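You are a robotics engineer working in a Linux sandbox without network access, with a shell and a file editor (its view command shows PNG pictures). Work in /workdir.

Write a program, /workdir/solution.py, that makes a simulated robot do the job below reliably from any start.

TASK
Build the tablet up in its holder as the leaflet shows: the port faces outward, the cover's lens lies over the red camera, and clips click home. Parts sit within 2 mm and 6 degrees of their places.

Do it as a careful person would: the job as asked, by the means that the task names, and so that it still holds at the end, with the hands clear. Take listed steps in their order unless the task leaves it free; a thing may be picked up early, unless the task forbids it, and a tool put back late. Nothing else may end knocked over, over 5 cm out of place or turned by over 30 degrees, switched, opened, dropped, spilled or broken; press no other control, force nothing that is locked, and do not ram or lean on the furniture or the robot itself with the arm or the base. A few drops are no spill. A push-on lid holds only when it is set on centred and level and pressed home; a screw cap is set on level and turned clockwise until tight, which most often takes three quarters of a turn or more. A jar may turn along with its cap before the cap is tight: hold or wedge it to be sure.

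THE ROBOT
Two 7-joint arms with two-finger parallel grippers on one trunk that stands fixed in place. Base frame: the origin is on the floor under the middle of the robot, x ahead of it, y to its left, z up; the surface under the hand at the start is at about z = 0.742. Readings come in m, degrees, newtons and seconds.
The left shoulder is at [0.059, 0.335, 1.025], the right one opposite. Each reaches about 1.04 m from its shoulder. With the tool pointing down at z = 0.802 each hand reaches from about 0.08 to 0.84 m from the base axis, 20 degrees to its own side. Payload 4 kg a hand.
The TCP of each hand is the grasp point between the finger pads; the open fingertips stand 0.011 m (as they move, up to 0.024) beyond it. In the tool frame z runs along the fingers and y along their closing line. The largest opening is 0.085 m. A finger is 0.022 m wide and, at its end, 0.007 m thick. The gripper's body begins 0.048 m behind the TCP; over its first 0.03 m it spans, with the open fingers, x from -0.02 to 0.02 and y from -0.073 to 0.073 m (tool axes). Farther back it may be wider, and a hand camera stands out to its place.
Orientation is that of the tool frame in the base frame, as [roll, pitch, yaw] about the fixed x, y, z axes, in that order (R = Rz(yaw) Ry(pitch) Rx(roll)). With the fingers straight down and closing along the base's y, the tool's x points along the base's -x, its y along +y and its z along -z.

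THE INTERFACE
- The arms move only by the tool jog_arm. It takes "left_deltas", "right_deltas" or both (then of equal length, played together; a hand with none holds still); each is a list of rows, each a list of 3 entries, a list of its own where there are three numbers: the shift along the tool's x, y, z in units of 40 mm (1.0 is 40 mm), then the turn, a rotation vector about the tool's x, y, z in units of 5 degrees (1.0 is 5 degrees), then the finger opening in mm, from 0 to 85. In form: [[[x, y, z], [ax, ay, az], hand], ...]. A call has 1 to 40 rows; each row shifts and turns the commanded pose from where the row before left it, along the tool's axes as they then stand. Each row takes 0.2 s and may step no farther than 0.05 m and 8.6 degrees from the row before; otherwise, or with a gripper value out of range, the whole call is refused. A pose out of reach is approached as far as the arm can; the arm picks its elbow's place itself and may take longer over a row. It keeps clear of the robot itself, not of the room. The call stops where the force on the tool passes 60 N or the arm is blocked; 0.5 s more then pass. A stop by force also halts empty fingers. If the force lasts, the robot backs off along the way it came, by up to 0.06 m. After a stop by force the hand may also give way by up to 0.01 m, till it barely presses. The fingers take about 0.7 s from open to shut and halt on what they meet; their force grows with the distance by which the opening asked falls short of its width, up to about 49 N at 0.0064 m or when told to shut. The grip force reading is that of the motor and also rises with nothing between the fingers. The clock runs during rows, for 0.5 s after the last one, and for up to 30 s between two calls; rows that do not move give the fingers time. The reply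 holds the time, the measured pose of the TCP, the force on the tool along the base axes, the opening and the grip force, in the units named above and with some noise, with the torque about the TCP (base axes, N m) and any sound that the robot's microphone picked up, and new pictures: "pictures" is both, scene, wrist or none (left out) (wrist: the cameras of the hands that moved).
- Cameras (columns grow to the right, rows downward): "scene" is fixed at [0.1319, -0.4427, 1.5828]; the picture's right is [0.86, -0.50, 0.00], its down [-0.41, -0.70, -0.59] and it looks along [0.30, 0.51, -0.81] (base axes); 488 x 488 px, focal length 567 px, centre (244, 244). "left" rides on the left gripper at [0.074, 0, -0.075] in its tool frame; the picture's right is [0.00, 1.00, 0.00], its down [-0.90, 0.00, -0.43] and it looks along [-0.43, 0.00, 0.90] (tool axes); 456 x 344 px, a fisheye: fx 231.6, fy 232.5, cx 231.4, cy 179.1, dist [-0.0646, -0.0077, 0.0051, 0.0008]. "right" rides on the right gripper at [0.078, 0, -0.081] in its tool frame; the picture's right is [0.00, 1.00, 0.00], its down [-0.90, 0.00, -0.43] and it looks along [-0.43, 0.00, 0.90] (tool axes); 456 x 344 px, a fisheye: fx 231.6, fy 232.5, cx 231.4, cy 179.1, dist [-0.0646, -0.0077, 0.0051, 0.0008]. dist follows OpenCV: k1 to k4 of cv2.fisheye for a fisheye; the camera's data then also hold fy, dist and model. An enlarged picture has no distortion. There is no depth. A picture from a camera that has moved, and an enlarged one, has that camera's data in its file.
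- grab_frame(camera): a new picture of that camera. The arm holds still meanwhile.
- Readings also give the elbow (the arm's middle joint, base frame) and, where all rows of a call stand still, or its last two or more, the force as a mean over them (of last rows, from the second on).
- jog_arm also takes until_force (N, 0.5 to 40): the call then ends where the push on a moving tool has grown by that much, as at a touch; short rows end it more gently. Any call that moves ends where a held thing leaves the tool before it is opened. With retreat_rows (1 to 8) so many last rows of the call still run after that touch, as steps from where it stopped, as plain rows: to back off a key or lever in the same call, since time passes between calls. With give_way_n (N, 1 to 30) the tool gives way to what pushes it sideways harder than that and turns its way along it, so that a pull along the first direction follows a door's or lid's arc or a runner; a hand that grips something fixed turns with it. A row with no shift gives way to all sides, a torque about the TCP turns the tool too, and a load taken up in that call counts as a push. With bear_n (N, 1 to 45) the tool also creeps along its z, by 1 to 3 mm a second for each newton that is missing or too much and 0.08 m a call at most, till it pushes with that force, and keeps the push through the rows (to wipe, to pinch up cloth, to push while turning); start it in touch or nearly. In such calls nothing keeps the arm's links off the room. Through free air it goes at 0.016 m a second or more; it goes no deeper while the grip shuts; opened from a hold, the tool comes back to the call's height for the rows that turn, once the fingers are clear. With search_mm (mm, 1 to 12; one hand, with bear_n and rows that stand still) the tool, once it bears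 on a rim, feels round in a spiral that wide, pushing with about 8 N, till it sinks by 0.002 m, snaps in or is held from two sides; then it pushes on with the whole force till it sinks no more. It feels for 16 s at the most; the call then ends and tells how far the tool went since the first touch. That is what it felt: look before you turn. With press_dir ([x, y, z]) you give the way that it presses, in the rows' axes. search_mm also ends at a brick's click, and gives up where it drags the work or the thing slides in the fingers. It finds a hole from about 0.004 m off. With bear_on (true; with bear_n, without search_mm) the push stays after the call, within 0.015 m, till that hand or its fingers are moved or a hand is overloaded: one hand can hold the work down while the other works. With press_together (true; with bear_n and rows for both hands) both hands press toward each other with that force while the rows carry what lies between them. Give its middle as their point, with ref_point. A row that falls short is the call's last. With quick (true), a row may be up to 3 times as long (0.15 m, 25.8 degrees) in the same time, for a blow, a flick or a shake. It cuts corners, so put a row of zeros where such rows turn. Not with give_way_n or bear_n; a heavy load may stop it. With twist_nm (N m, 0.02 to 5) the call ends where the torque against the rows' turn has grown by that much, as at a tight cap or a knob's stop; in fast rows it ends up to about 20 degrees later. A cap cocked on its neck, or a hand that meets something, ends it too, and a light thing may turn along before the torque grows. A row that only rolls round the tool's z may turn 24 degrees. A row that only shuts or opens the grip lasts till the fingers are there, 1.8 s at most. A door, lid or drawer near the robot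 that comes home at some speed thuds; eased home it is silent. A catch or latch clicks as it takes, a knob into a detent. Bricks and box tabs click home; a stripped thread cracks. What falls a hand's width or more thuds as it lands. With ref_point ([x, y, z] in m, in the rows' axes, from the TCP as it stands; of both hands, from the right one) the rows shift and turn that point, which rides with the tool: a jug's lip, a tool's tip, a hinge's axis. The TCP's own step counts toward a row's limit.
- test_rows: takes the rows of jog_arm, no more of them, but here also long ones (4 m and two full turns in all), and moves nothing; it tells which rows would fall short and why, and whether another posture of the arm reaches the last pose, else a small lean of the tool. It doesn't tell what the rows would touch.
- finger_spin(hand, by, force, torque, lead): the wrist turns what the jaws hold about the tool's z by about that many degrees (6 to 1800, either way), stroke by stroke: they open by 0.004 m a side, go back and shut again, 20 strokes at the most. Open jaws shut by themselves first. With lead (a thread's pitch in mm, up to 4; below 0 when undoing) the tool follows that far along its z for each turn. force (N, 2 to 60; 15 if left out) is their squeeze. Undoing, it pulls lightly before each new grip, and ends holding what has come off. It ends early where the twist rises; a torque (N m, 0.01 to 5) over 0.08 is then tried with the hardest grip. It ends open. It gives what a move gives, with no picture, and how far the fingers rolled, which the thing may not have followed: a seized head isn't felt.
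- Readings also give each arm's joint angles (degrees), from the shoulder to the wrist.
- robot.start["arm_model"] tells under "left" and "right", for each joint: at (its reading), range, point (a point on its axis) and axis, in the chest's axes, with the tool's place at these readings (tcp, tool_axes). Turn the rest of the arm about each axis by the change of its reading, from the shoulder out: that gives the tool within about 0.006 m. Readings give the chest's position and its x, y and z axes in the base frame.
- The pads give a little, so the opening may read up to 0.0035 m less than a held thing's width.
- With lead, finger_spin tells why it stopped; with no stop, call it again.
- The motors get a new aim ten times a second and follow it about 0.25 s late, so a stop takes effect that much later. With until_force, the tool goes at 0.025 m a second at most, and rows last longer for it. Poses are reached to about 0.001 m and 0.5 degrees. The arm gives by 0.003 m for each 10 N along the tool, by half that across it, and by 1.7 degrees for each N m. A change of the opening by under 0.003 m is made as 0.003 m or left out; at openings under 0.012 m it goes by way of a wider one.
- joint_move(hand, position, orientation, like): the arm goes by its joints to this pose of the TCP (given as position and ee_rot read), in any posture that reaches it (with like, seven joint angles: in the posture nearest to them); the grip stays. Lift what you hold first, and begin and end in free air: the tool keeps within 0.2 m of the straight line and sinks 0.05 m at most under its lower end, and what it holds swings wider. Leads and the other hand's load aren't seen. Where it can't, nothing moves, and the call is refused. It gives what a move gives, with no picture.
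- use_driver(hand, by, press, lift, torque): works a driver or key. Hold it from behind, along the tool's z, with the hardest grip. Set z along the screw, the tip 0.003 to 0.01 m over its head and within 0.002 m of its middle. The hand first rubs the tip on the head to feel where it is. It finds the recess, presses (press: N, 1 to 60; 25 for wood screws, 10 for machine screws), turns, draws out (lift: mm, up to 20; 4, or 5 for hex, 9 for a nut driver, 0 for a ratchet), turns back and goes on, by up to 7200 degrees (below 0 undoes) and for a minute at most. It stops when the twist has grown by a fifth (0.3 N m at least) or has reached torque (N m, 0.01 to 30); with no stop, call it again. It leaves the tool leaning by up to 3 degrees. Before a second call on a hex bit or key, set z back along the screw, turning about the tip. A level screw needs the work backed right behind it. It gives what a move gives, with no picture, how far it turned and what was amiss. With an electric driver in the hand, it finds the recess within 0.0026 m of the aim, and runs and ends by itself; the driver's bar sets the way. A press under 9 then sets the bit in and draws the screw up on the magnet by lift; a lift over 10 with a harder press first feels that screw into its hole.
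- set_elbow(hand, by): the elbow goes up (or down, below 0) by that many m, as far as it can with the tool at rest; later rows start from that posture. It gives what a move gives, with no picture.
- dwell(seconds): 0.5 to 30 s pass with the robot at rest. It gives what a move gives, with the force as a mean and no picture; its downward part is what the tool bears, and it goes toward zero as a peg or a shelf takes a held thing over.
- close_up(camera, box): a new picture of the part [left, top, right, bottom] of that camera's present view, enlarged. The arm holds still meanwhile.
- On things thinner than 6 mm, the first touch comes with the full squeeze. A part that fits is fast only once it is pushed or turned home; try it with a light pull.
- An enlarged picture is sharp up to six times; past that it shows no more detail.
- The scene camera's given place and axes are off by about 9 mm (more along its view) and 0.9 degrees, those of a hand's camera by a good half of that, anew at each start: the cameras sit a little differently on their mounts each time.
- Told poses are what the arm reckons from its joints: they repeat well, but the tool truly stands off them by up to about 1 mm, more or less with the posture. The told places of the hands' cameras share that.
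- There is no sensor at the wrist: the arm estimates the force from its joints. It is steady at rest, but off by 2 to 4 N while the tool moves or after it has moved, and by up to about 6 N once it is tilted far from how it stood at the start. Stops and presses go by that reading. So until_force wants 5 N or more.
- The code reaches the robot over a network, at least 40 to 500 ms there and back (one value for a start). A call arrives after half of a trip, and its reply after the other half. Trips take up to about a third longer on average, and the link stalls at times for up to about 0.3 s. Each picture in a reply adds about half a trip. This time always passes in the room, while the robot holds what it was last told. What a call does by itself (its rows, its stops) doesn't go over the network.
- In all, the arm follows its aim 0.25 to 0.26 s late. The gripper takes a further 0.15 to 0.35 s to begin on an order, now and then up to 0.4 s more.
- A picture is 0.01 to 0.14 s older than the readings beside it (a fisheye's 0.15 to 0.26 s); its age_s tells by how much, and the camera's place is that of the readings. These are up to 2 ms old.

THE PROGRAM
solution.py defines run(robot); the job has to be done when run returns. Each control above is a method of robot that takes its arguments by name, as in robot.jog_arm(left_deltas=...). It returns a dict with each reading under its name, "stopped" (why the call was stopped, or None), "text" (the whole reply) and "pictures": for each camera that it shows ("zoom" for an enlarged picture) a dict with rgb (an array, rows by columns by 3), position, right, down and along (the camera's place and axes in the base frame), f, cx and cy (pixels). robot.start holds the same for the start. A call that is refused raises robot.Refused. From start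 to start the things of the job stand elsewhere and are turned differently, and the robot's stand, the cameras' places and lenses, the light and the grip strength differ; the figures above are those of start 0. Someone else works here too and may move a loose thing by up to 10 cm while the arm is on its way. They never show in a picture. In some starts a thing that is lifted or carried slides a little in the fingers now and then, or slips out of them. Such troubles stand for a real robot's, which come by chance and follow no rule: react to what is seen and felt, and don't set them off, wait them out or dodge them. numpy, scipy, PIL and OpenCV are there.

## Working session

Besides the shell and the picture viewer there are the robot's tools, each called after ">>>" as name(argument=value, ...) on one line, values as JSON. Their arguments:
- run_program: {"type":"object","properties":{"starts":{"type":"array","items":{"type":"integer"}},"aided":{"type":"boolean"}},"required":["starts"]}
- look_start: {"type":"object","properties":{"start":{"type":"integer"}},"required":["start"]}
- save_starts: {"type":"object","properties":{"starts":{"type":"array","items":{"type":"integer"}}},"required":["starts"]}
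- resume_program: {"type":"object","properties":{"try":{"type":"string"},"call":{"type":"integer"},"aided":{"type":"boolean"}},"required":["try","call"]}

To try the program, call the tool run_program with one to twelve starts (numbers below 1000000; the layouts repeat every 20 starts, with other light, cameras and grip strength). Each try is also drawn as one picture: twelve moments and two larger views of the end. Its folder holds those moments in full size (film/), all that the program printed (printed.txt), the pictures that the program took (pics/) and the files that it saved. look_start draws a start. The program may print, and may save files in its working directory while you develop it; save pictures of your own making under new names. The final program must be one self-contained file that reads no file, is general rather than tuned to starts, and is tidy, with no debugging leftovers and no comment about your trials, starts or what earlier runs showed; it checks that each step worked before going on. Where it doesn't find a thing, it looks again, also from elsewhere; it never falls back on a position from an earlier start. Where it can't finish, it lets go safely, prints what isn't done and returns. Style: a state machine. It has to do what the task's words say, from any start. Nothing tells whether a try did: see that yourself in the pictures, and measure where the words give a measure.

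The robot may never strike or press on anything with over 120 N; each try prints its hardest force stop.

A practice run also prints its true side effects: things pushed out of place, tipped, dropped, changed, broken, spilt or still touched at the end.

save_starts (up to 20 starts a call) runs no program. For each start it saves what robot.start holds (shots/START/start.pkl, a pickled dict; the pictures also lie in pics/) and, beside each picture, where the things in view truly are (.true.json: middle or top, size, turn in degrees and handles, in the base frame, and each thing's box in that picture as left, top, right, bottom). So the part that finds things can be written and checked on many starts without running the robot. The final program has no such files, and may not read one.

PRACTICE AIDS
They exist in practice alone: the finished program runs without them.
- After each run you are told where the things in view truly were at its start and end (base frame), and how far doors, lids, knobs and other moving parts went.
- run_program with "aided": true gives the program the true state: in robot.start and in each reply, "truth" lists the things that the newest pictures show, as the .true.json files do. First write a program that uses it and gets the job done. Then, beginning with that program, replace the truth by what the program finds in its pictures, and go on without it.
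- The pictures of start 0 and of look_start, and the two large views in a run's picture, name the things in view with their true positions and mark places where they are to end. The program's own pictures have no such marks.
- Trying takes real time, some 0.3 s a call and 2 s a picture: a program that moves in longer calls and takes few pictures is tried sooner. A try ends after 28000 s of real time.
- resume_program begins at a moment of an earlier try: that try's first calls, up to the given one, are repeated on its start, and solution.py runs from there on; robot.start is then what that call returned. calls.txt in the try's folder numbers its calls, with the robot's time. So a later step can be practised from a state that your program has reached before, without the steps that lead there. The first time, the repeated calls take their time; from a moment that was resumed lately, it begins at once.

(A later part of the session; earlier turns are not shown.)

View /workdir/start0/pics/000_scene.png

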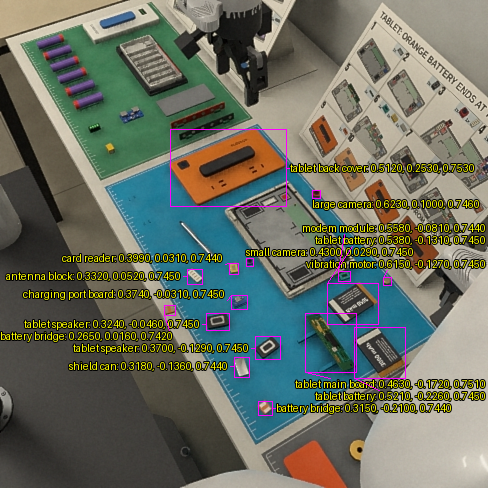

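View /workdir/w/m0.png

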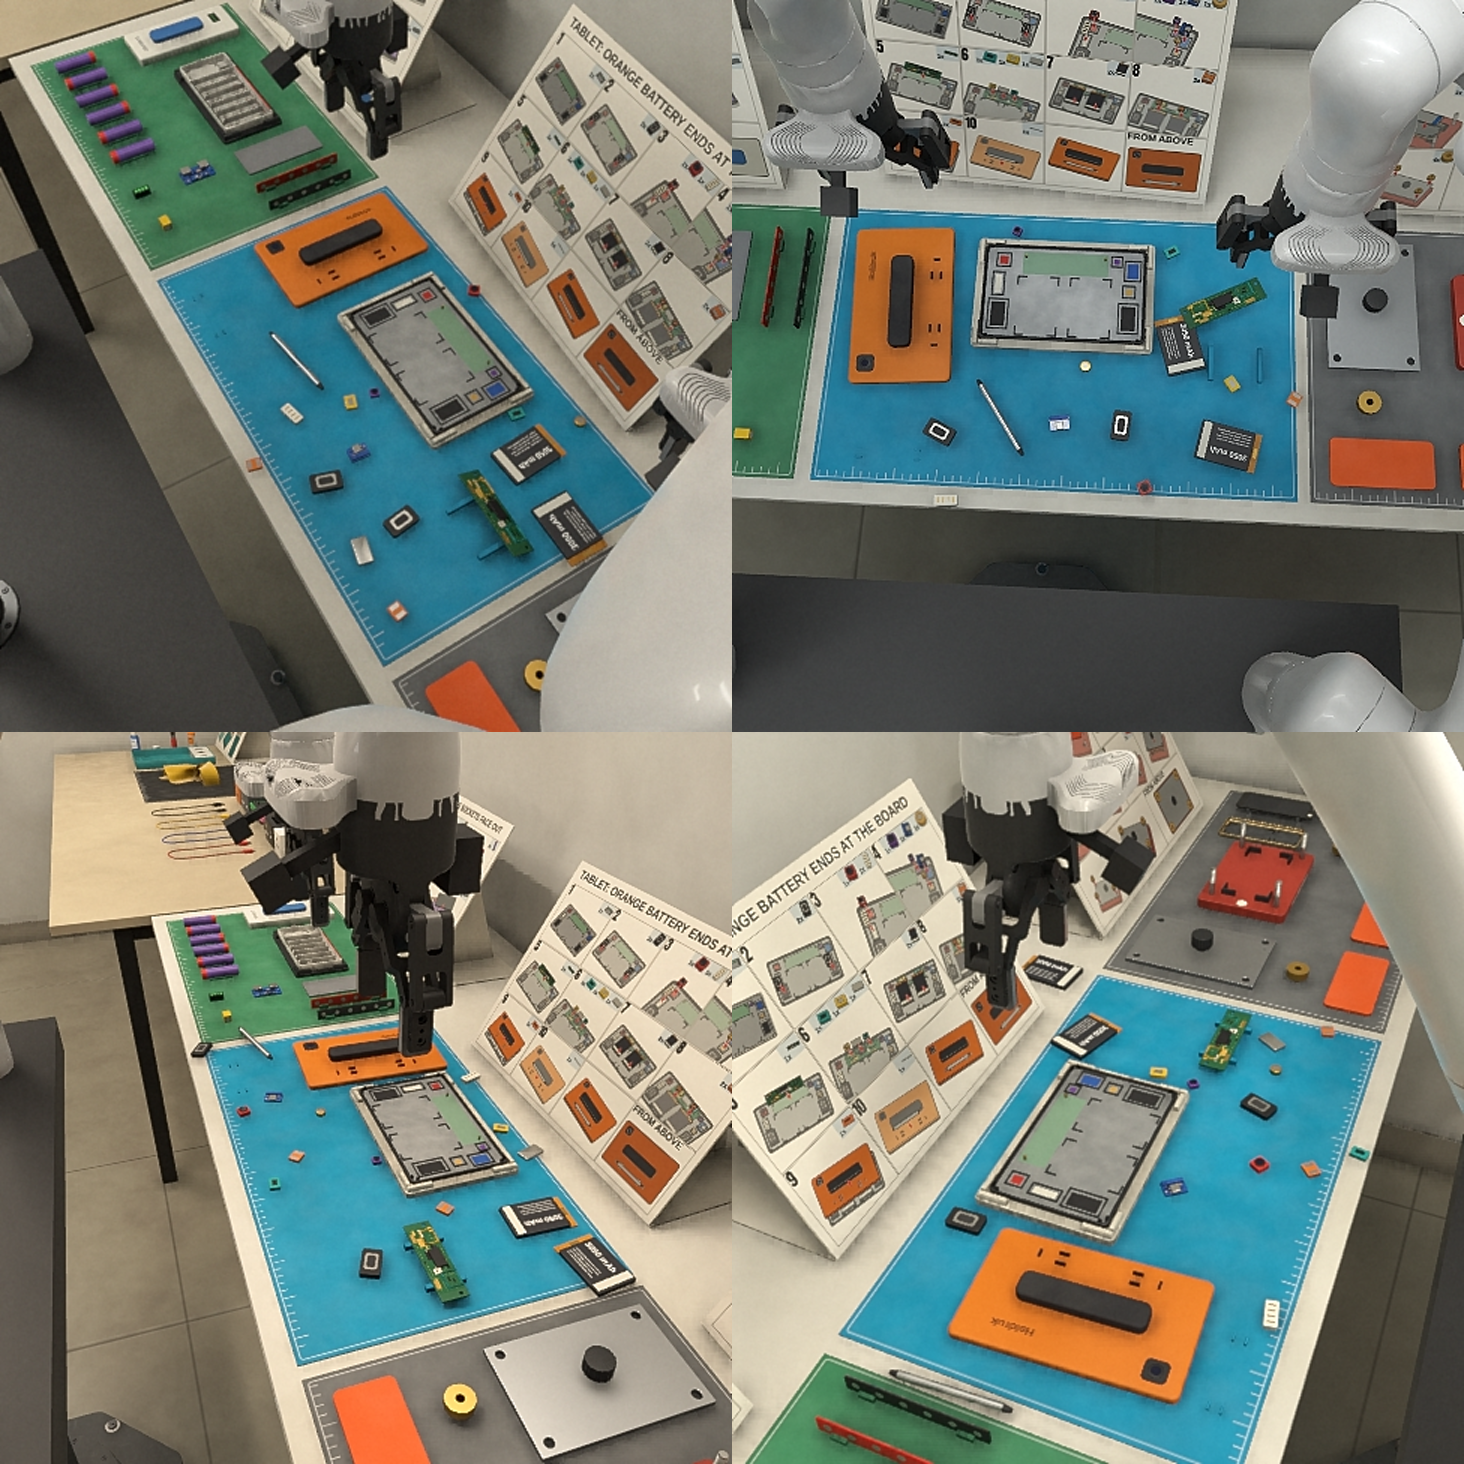

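```bash
cd /workdir && cat runs/014_start3/printed.txt | head -120; sed -n 1,30p runs/014_start3/calls.txt
```

```text
== main board call 0
 found 0.52 0.79 0.78 [ 440.19 -175.02  749.33] -89.9 tilt 0.3 shift [ 0.1   0.04  0.13 -0.21  0.17 -0.  ] grip right [0. 0. 0.] h -1.2
 down [-0.02  0.01 -0.08  0.1  -0.4  -0.25] [-0.02  0.31 -0.08 -0.1   0.1   0.25] None
 closed 30.4 29.1 [ 2.  -2.1 -0.9] [-0.12  0.41  0.12 -0.    0.1   0.25]
 held 0.44 [ 0.81 -0.01  0.04  0.22 -2.37  0.5 ] tablet 0.79 [-0.26 -0.15  0.13 -0.   -0.02  0.01] w 30.4
 place [ 0.33  0.27  0.17 -0.    0.1   0.07] [-0.37 -0.13 -0.33 -0.    0.1   0.07] [-0.28  0.47  3.87  0.2   0.1  -0.13] True [ 0.5 -0.5 -2.3]
 set 0.78 [-0.23  0.22  0.06  0.43 -0.51 -0.4 ]
 press touch [-0.65  0.21  0.4  -0.1   0.   -0.23] [ 0.2 -0.8  0. ]
     10 0.1 10.2     20 -0.1 20.4     30 -0.2 29.7     44 -0.3 45.0
 pressed 0.76 [-0.5   0.88  0.06  0.15 -0.48 -0.16]
== modem call 26
 found 0.8 1.0 0.98 [261.44 -56.46 740.44] -10.5 tilt 2.1 shift [-0.07  0.07  0.07  0.26  1.   -0.07] grip right [0. 0. 0.] h 1.2
 down [-0.54  0.47  0.26 -0.    0.3   0.33] [ 0.73  0.2   0.56  0.3  -0.1  -0.17] stopped in row 5 (right hand): the force on the tool changed by as much as was asked; the commanded pose now lies on the row's line, as far along as the tool got
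 closed 12.8 33.9 [-0.1 -1.6  1.2] [ 0.6   0.37  0.66  0.3  -0.1  -0.17]
 held 1.0 [ 0.91 -0.51  0.02  0.08  0.06 -0.28] tablet 0.81 [-0.27  0.22  0.06  0.01 -0.03 -0.18] w 12.8
 place [-0.26 -0.09  0.01  0.3   0.1  -0.21] [-0.16  0.11  0.11 -0.2  -0.1   0.29] [-0.26  0.61  1.61  0.1   0.    0.29] True [ 0.3 -0.8 -1.2]
 set 0.99 [ 0.65 -0.21  0.02  0.54  0.43  0.13]
 press touch [-0.15  0.53  2.08 -0.3  -0.1   0.29] [-0.6 -1.   1.4]
     10 1.68 9.9   [46] heard: snap
     20 0.38 19.8     30 0.28 29.2     44 -0.02 44.3
 pressed 1.0 [-0.77  1.06  0.05 -1.02 -0.33 -0.45]
== card reader call 51
 found 0.88 1.0 1.0 [492.58 -95.86 742.35] 13.2 tilt 2.2 shift [-0.23 -0.13  0.05 -0.96  2.85  0.12] grip right [0. 0. 0.] h 1.2
 down [-0.18  0.01 -0.34  0.    0.    0.1 ] [ 0.09 -0.16 -0.24  0.    0.    0.1 ] None
 closed 12.8 28.3 [ 1.9 -2.7 -0.1] [-0.24  0.64  0.06  0.    0.    0.1 ]
 held 0.94 [ 0.87 -0.46  0.03  0.05 -0.14  0.02] tablet 0.31 [-0.87  0.58  0.01  0.   -0.   -0.02] w 12.8
 place [ 0.44 -0.38  0.09  0.    0.1  -0.03] [-0.16  0.12  0.39  0.    0.1  -0.03] [-0.26  0.52  1.59  0.    0.1  -0.03] True [ 0.  -2.9  0.3]
 set 0.99 [ 0.69  0.9   0.05 -0.75 -0.06 -0.03]
 press touch [ 0.05  0.3   1.98  0.1  -0.3  -0.03] [-0.2 -2.6 -0.6]
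     10 1.58 9.9     20 1.28 20.3   [72] heard: snap
     30 0.38 30.5     44 0.28 43.9
 pressed 1.0 [ 0.34  0.61  0.03 -0.27  0.52 -0.78]
== shield can call 76
 found 0.82 0.77 0.92 [ 391.73 -197.64  740.83] -33.3 tilt 2.6 shift [ 0.09  0.01  1.57 -1.21  0.7  -0.13] grip right [0. 0. 0.] h 1.2
 down [-0.13 -0.4   0.72 -0.3  -0.2   0.11] [ 0.67  0.01  0.62 -0.   -0.    0.11] None
 closed 17.3 30.1 [ 0.8 -0.4  3.3] [ 0.18  0.04  0.92 -0.   -0.    0.01]
 held 0.96 [ 1.07 -0.44  0.02 -0.37 -0.82 -1.17] tablet 0.69 [-0.52  0.43  0.03  0.01 -0.04  0.02] w 17.3
 place [ 0.33  0.02  0.14  0.   -0.1   0.13] [-0.48 -0.26 -0.26  0.   -0.1   0.13] [-0.27  0.24 -0.26  0.   -0.1   0.13] True [ 0.3 -0.6  1.1]
 set 0.99 [-0.44  0.28  0.07 -0.82  0.09  1.17]
 press touch [-0.15  0.02  1.7   0.1  -0.   -0.37] [-0.1 -0.6  0.1]
     10 1.4 9.7     20 1.2 20.2     30 1.0 30.8   [98] heard: snap
     44 -0.1 43.8
 pressed 1.0 [-0.15 -0.02  0.01 -0.26  1.26  0.56]
== left battery call 101
 found 0.72 0.95 0.82 [ 593.41 -127.26  741.61] 162.0 tilt 1.0 shift [ 0.01  0.06  0.1  -0.8   0.01 -0.06] grip right [ 0.  0. 90.] h 1.2
 down [ 0.05  0.63 -0.93 -0.2  -0.    0.06] [ 0.68 -0.01  0.97 -0.2  -0.    0.06] None
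 closed 48.099999999999994 29.1 [ 1.1 -2.2  2.8] [ 0.58  0.28  1.27 -0.2   0.1   0.16]
 held 0.75 [ 0.53 -0.36 -0.1  -0.78  0.26  0.19] tablet 0.63 [-0.61 -0.    0.08 -0.02 -0.06 -0.02] w 48.099999999999994
 place [ 0.17 -0.13 -0.28  0.    0.1  -0.13] [ 0.07 -0.03 -0.28 -0.1   0.1  -0.13] [ 0.57 -0.43 -0.28 -0.1  -0.    0.37] True [ 0.4 -1.3 -0.2]
 set 0.75 [-0.09  0.08 -0.06 -0.29 -0.29  0.11]
 press touch [ 0.4   0.23 -0.22  0.   -0.   -0.23] [ 0.8 -1.  -1.4]
     10 -0.32 9.1     20 -0.42 20.3     30 -0.42 30.0     44 -0.42 44.4
 pressed 0.78 [-0.21  0.37 -0.05  0.04 -0.41 -0.02]
== right battery call 127
 found 0.67 0.8 0.78 [ 688.22 -230.75  739.42] -96.4 tilt 1.3 shift [ 0.04 -0.   -0.15 -0.93 -0.26  0.09] grip right [ 0.  0. 90.] h 1.2
 down [-0.15  0.34 -0.13 -0.2   0.3   0.08] [ 0.6  -0.08  0.37  0.1  -0.2   0.08] None
 closed 48.099999999999994 31.8 [ 0.4 -0.5 -0.3] [ 0.59  0.02  0.47  0.1  -0.2  -0.42]
 held 0.65 [0.45 0.48 0.04 0.43 0.33 0.01] tablet 0.65 [-0.55  0.34  0.09 -0.02  0.02  0.05] w 48.099999999999994
 place [ 0.38 -0.83 -0.17 -0.2   0.1   0.01] [-0.02  0.26 -0.07  0.3   0.3   0.01] [-0.22  0.06  0.03  0.1  -0.1   0.11] True [ 0.5 -1.5  0. ]
 set 0.78 [-0.21 -0.45 -0.06 -0.21 -0.35 -0.26]
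 press touch [ 0.53  0.13 -0.02 -0.   -0.    0.11] [ 0.9 -1.3  0.1]
     10 -0.12 10.4     20 -0.12 19.2     30 -0.22 29.6     44 -0.22 43.4
 pressed 0.78 [-0.41  0.03 -0.06 -0.09 -0.45 -0.24]
== left bridge call 153
 found 0.82 1.0 0.95 [ 336.42 -239.95  742.79] -164.3 tilt 1.7 shift [ 0.14 -0.1   0.14 -1.43 -0.76  0.01] grip right [ 0.   2.5 90. ] h 1.2
 down [ 0.08  0.5  -0.53  0.1  -0.3   0.15] [ 0.5   0.49  0.27 -0.    0.2   0.15] None
 closed 14.0 33.0 [-0.2 -1.2 -0.6] [ 0.52  0.58  0.37 -0.    0.2   0.15]
 held 0.99 [ 0.45  0.97  0.05  0.19  0.26 -0.01] tablet 0.84 [-0.72  0.05  0.05  0.02  0.02 -0.06] w 14.0
 place [ 0.78  0.39  0.06  0.    0.2  -0.07] [-0.62 -0.11 -0.04  0.    0.2  -0.07] [ 0.18  0.09  1.36 -0.3  -0.4  -0.08] True [ 0.9 -0.9  2.6]
 set 0.99 [-0.18  0.68  0.04  0.32 -0.5   0.09]
   [171] heard: snap
 press touch [-0.5   0.34  1.68  0.    0.2  -0.07] [ 1.2 -2.1 -1.9]
     10 0.98 9.8     20 0.78 20.2     30 0.68 29.3     44 0.58 44.3
 pressed 0.97 [ 0.13  0.06  0.03 -0.06 -0.15 -0.25]
== right bridge call 178
 found 0.83 1.0 1.0 [301.43 -13.51 742.86] -138.5 tilt 1.9 shift [ 0.1  -0.13  0.02 -1.86 -0.05 -0.01] grip left [ 0.   2.5 90. ] h 1.2
 down [ 0.03 -0.28  0.37 -0.    0.1   0.03] [-0.77  0.16 -0.13  0.    0.    0.03] None
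 closed 14.0 30.6 [1.3 0.5 1.5] [-0.71  0.24 -0.03  0.    0.    0.03]
 held 0.96 [ 0.41  0.68  0.05  0.13  0.28 -0.54] tablet 0.83 [-0.47 -0.08  0.05  0.01 -0.02  0.06] w 14.0
 place [ 0.62 -0.07 -0.38 -0.1   0.   -0.17] [ 0.72  0.02 -0.18 -0.1   0.1   0.33] [-0.18 -0.27  1.72  0.    0.1  -0.17] True [1.3 0.9 1.8]
 set 0.87 [-0.31  0.36  0.04  0.16 -0.13  0.26]
 press touch [ 0.23 -1.23  2.34  0.    0.1  -0.17] [0.8 0.9 3.2]
     10 2.04 9.5   [199] heard: snap
     20 0.74 20.4     30 0.64 30.1     44 0.44 43.3
 pressed 0.96 [ 0.12  0.45  0.03 -0.08 -0.19  0.6 ]
== cover call 204
 found 0.78 0.94 0.95 [444.57 228.86 739.84] 3.3 tilt 0.2 shift [ 0.23  0.04  0.26  0.11 -0.12 -0.04] grip left [0. 0. 0.] h 12
 down [ 0.44  0.11 -0.73  0.5  -0.2   0.2 ] [ 0.13  0.03 -0.03 -0.2   0.1  -0.3 ] None
 closed 28.1 29.6 [0.2 1.2 0.4] [ 0.13  0.03  0.07 -0.2   0.   -0.3 ]
 held 0.84 [-0.06 -0.06  0.2  -0.53 -0.23 -0.31] tablet 0.0 [0. 0. 0. 0. 0. 0.] w 28.1
 place [-0.65  0.39 -0.36 -0.1   0.5   0.45] [ 0.65 -0.3   0.14  0.1  -0.   -0.05] [-0.05 -0.1  -0.36 -0.1   0.   -0.05] True [0.6 0.6 2.1]
 set 0.59 [ 0.26 -0.05  0.5  -0.84  0.21  0.01]
 press touch [ 0.38  1.15  0.76 -0.1   0.   -0.05] [1.2 0.3 2.6]
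     10 0.56 9.4   [225] heard: snap
     20 -0.34 19.7     30 -0.34 30.3     44 -0.34 44.2
 pressed 0.69 [ 0.61  0.75  0.21  0.95  0.73 -0.09]
== pen call 230
 found 0.66 0.7 0.35 [513.87 341.   743.15] 3.1 tilt 1.4 shift [ 0.01  0.6   0.19  1.21  0.5  -0.04] grip left [  0.   0. 180.] h 1.2
 down [-0.    0.5   0.47  0.1   0.1   0.  ] [-0.04 -0.2  -0.23  0.2  -0.3   0.1 ] None
 closed 7.6 44.1 [2.3 1.1 0.6] [ 0.06 -0.21 -0.33  0.2  -0.3   0.  ]
 held 0.69 [-1.01  0.06 -0.    0.01  1.23  0.27] tablet 0.59 [-0.65 -1.99  0.01 -0.01  0.    0.08] w 7.6
   [242] heard: snap
 place [-0.07 -0.1   0.2  -0.2   0.1   0.24] [ 0.93  0.41 -0.3  -0.1   0.1  -0.26] [-0.06 -1.1   2.4   0.3  -0.2  -0.06] True [3.  1.5 0.8]
 set 0.52 [-0.87  1.11 -0.   -0.07  1.69 -0.18]
 press touch [-0.49 -0.75  3.96  0.2  -0.1  -0.06] [0.4 1.  1.5]
     10 3.66 9.3     20 3.26 20.1     30 3.16 29.6     44 3.06 44.1
 pressed 0.29 [-0.26 -0.05 -0.   -0.05  0.9   2.66]
1 3.3 s jog_arm
2 8.4 s jog_arm
3 8.8 s close_up
4 11.3 s jog_arm
5 11.5 s close_up
6 13.2 s jog_arm
7 14.9 s jog_arm
8 17.2 s jog_arm
9 20.8 s jog_arm
10 21.0 s close_up
11 22.9 s jog_arm
12 24.2 s jog_arm
13 26.7 s jog_arm
14 28.5 s jog_arm
15 30.1 s jog_arm
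16 30.4 s close_up
17 32.5 s jog_arm
18 34.0 s jog_arm
19 37.1 s jog_arm
20 39.0 s jog_arm
21 41.0 s jog_arm
22 43.0 s jog_arm
23 45.0 s jog_arm
24 46.5 s jog_arm
25 48.7 s jog_arm
26 48.9 s close_up
27 53.8 s jog_arm
28 54.1 s close_up
29 56.5 s jog_arm
30 56.9 s close_up
```

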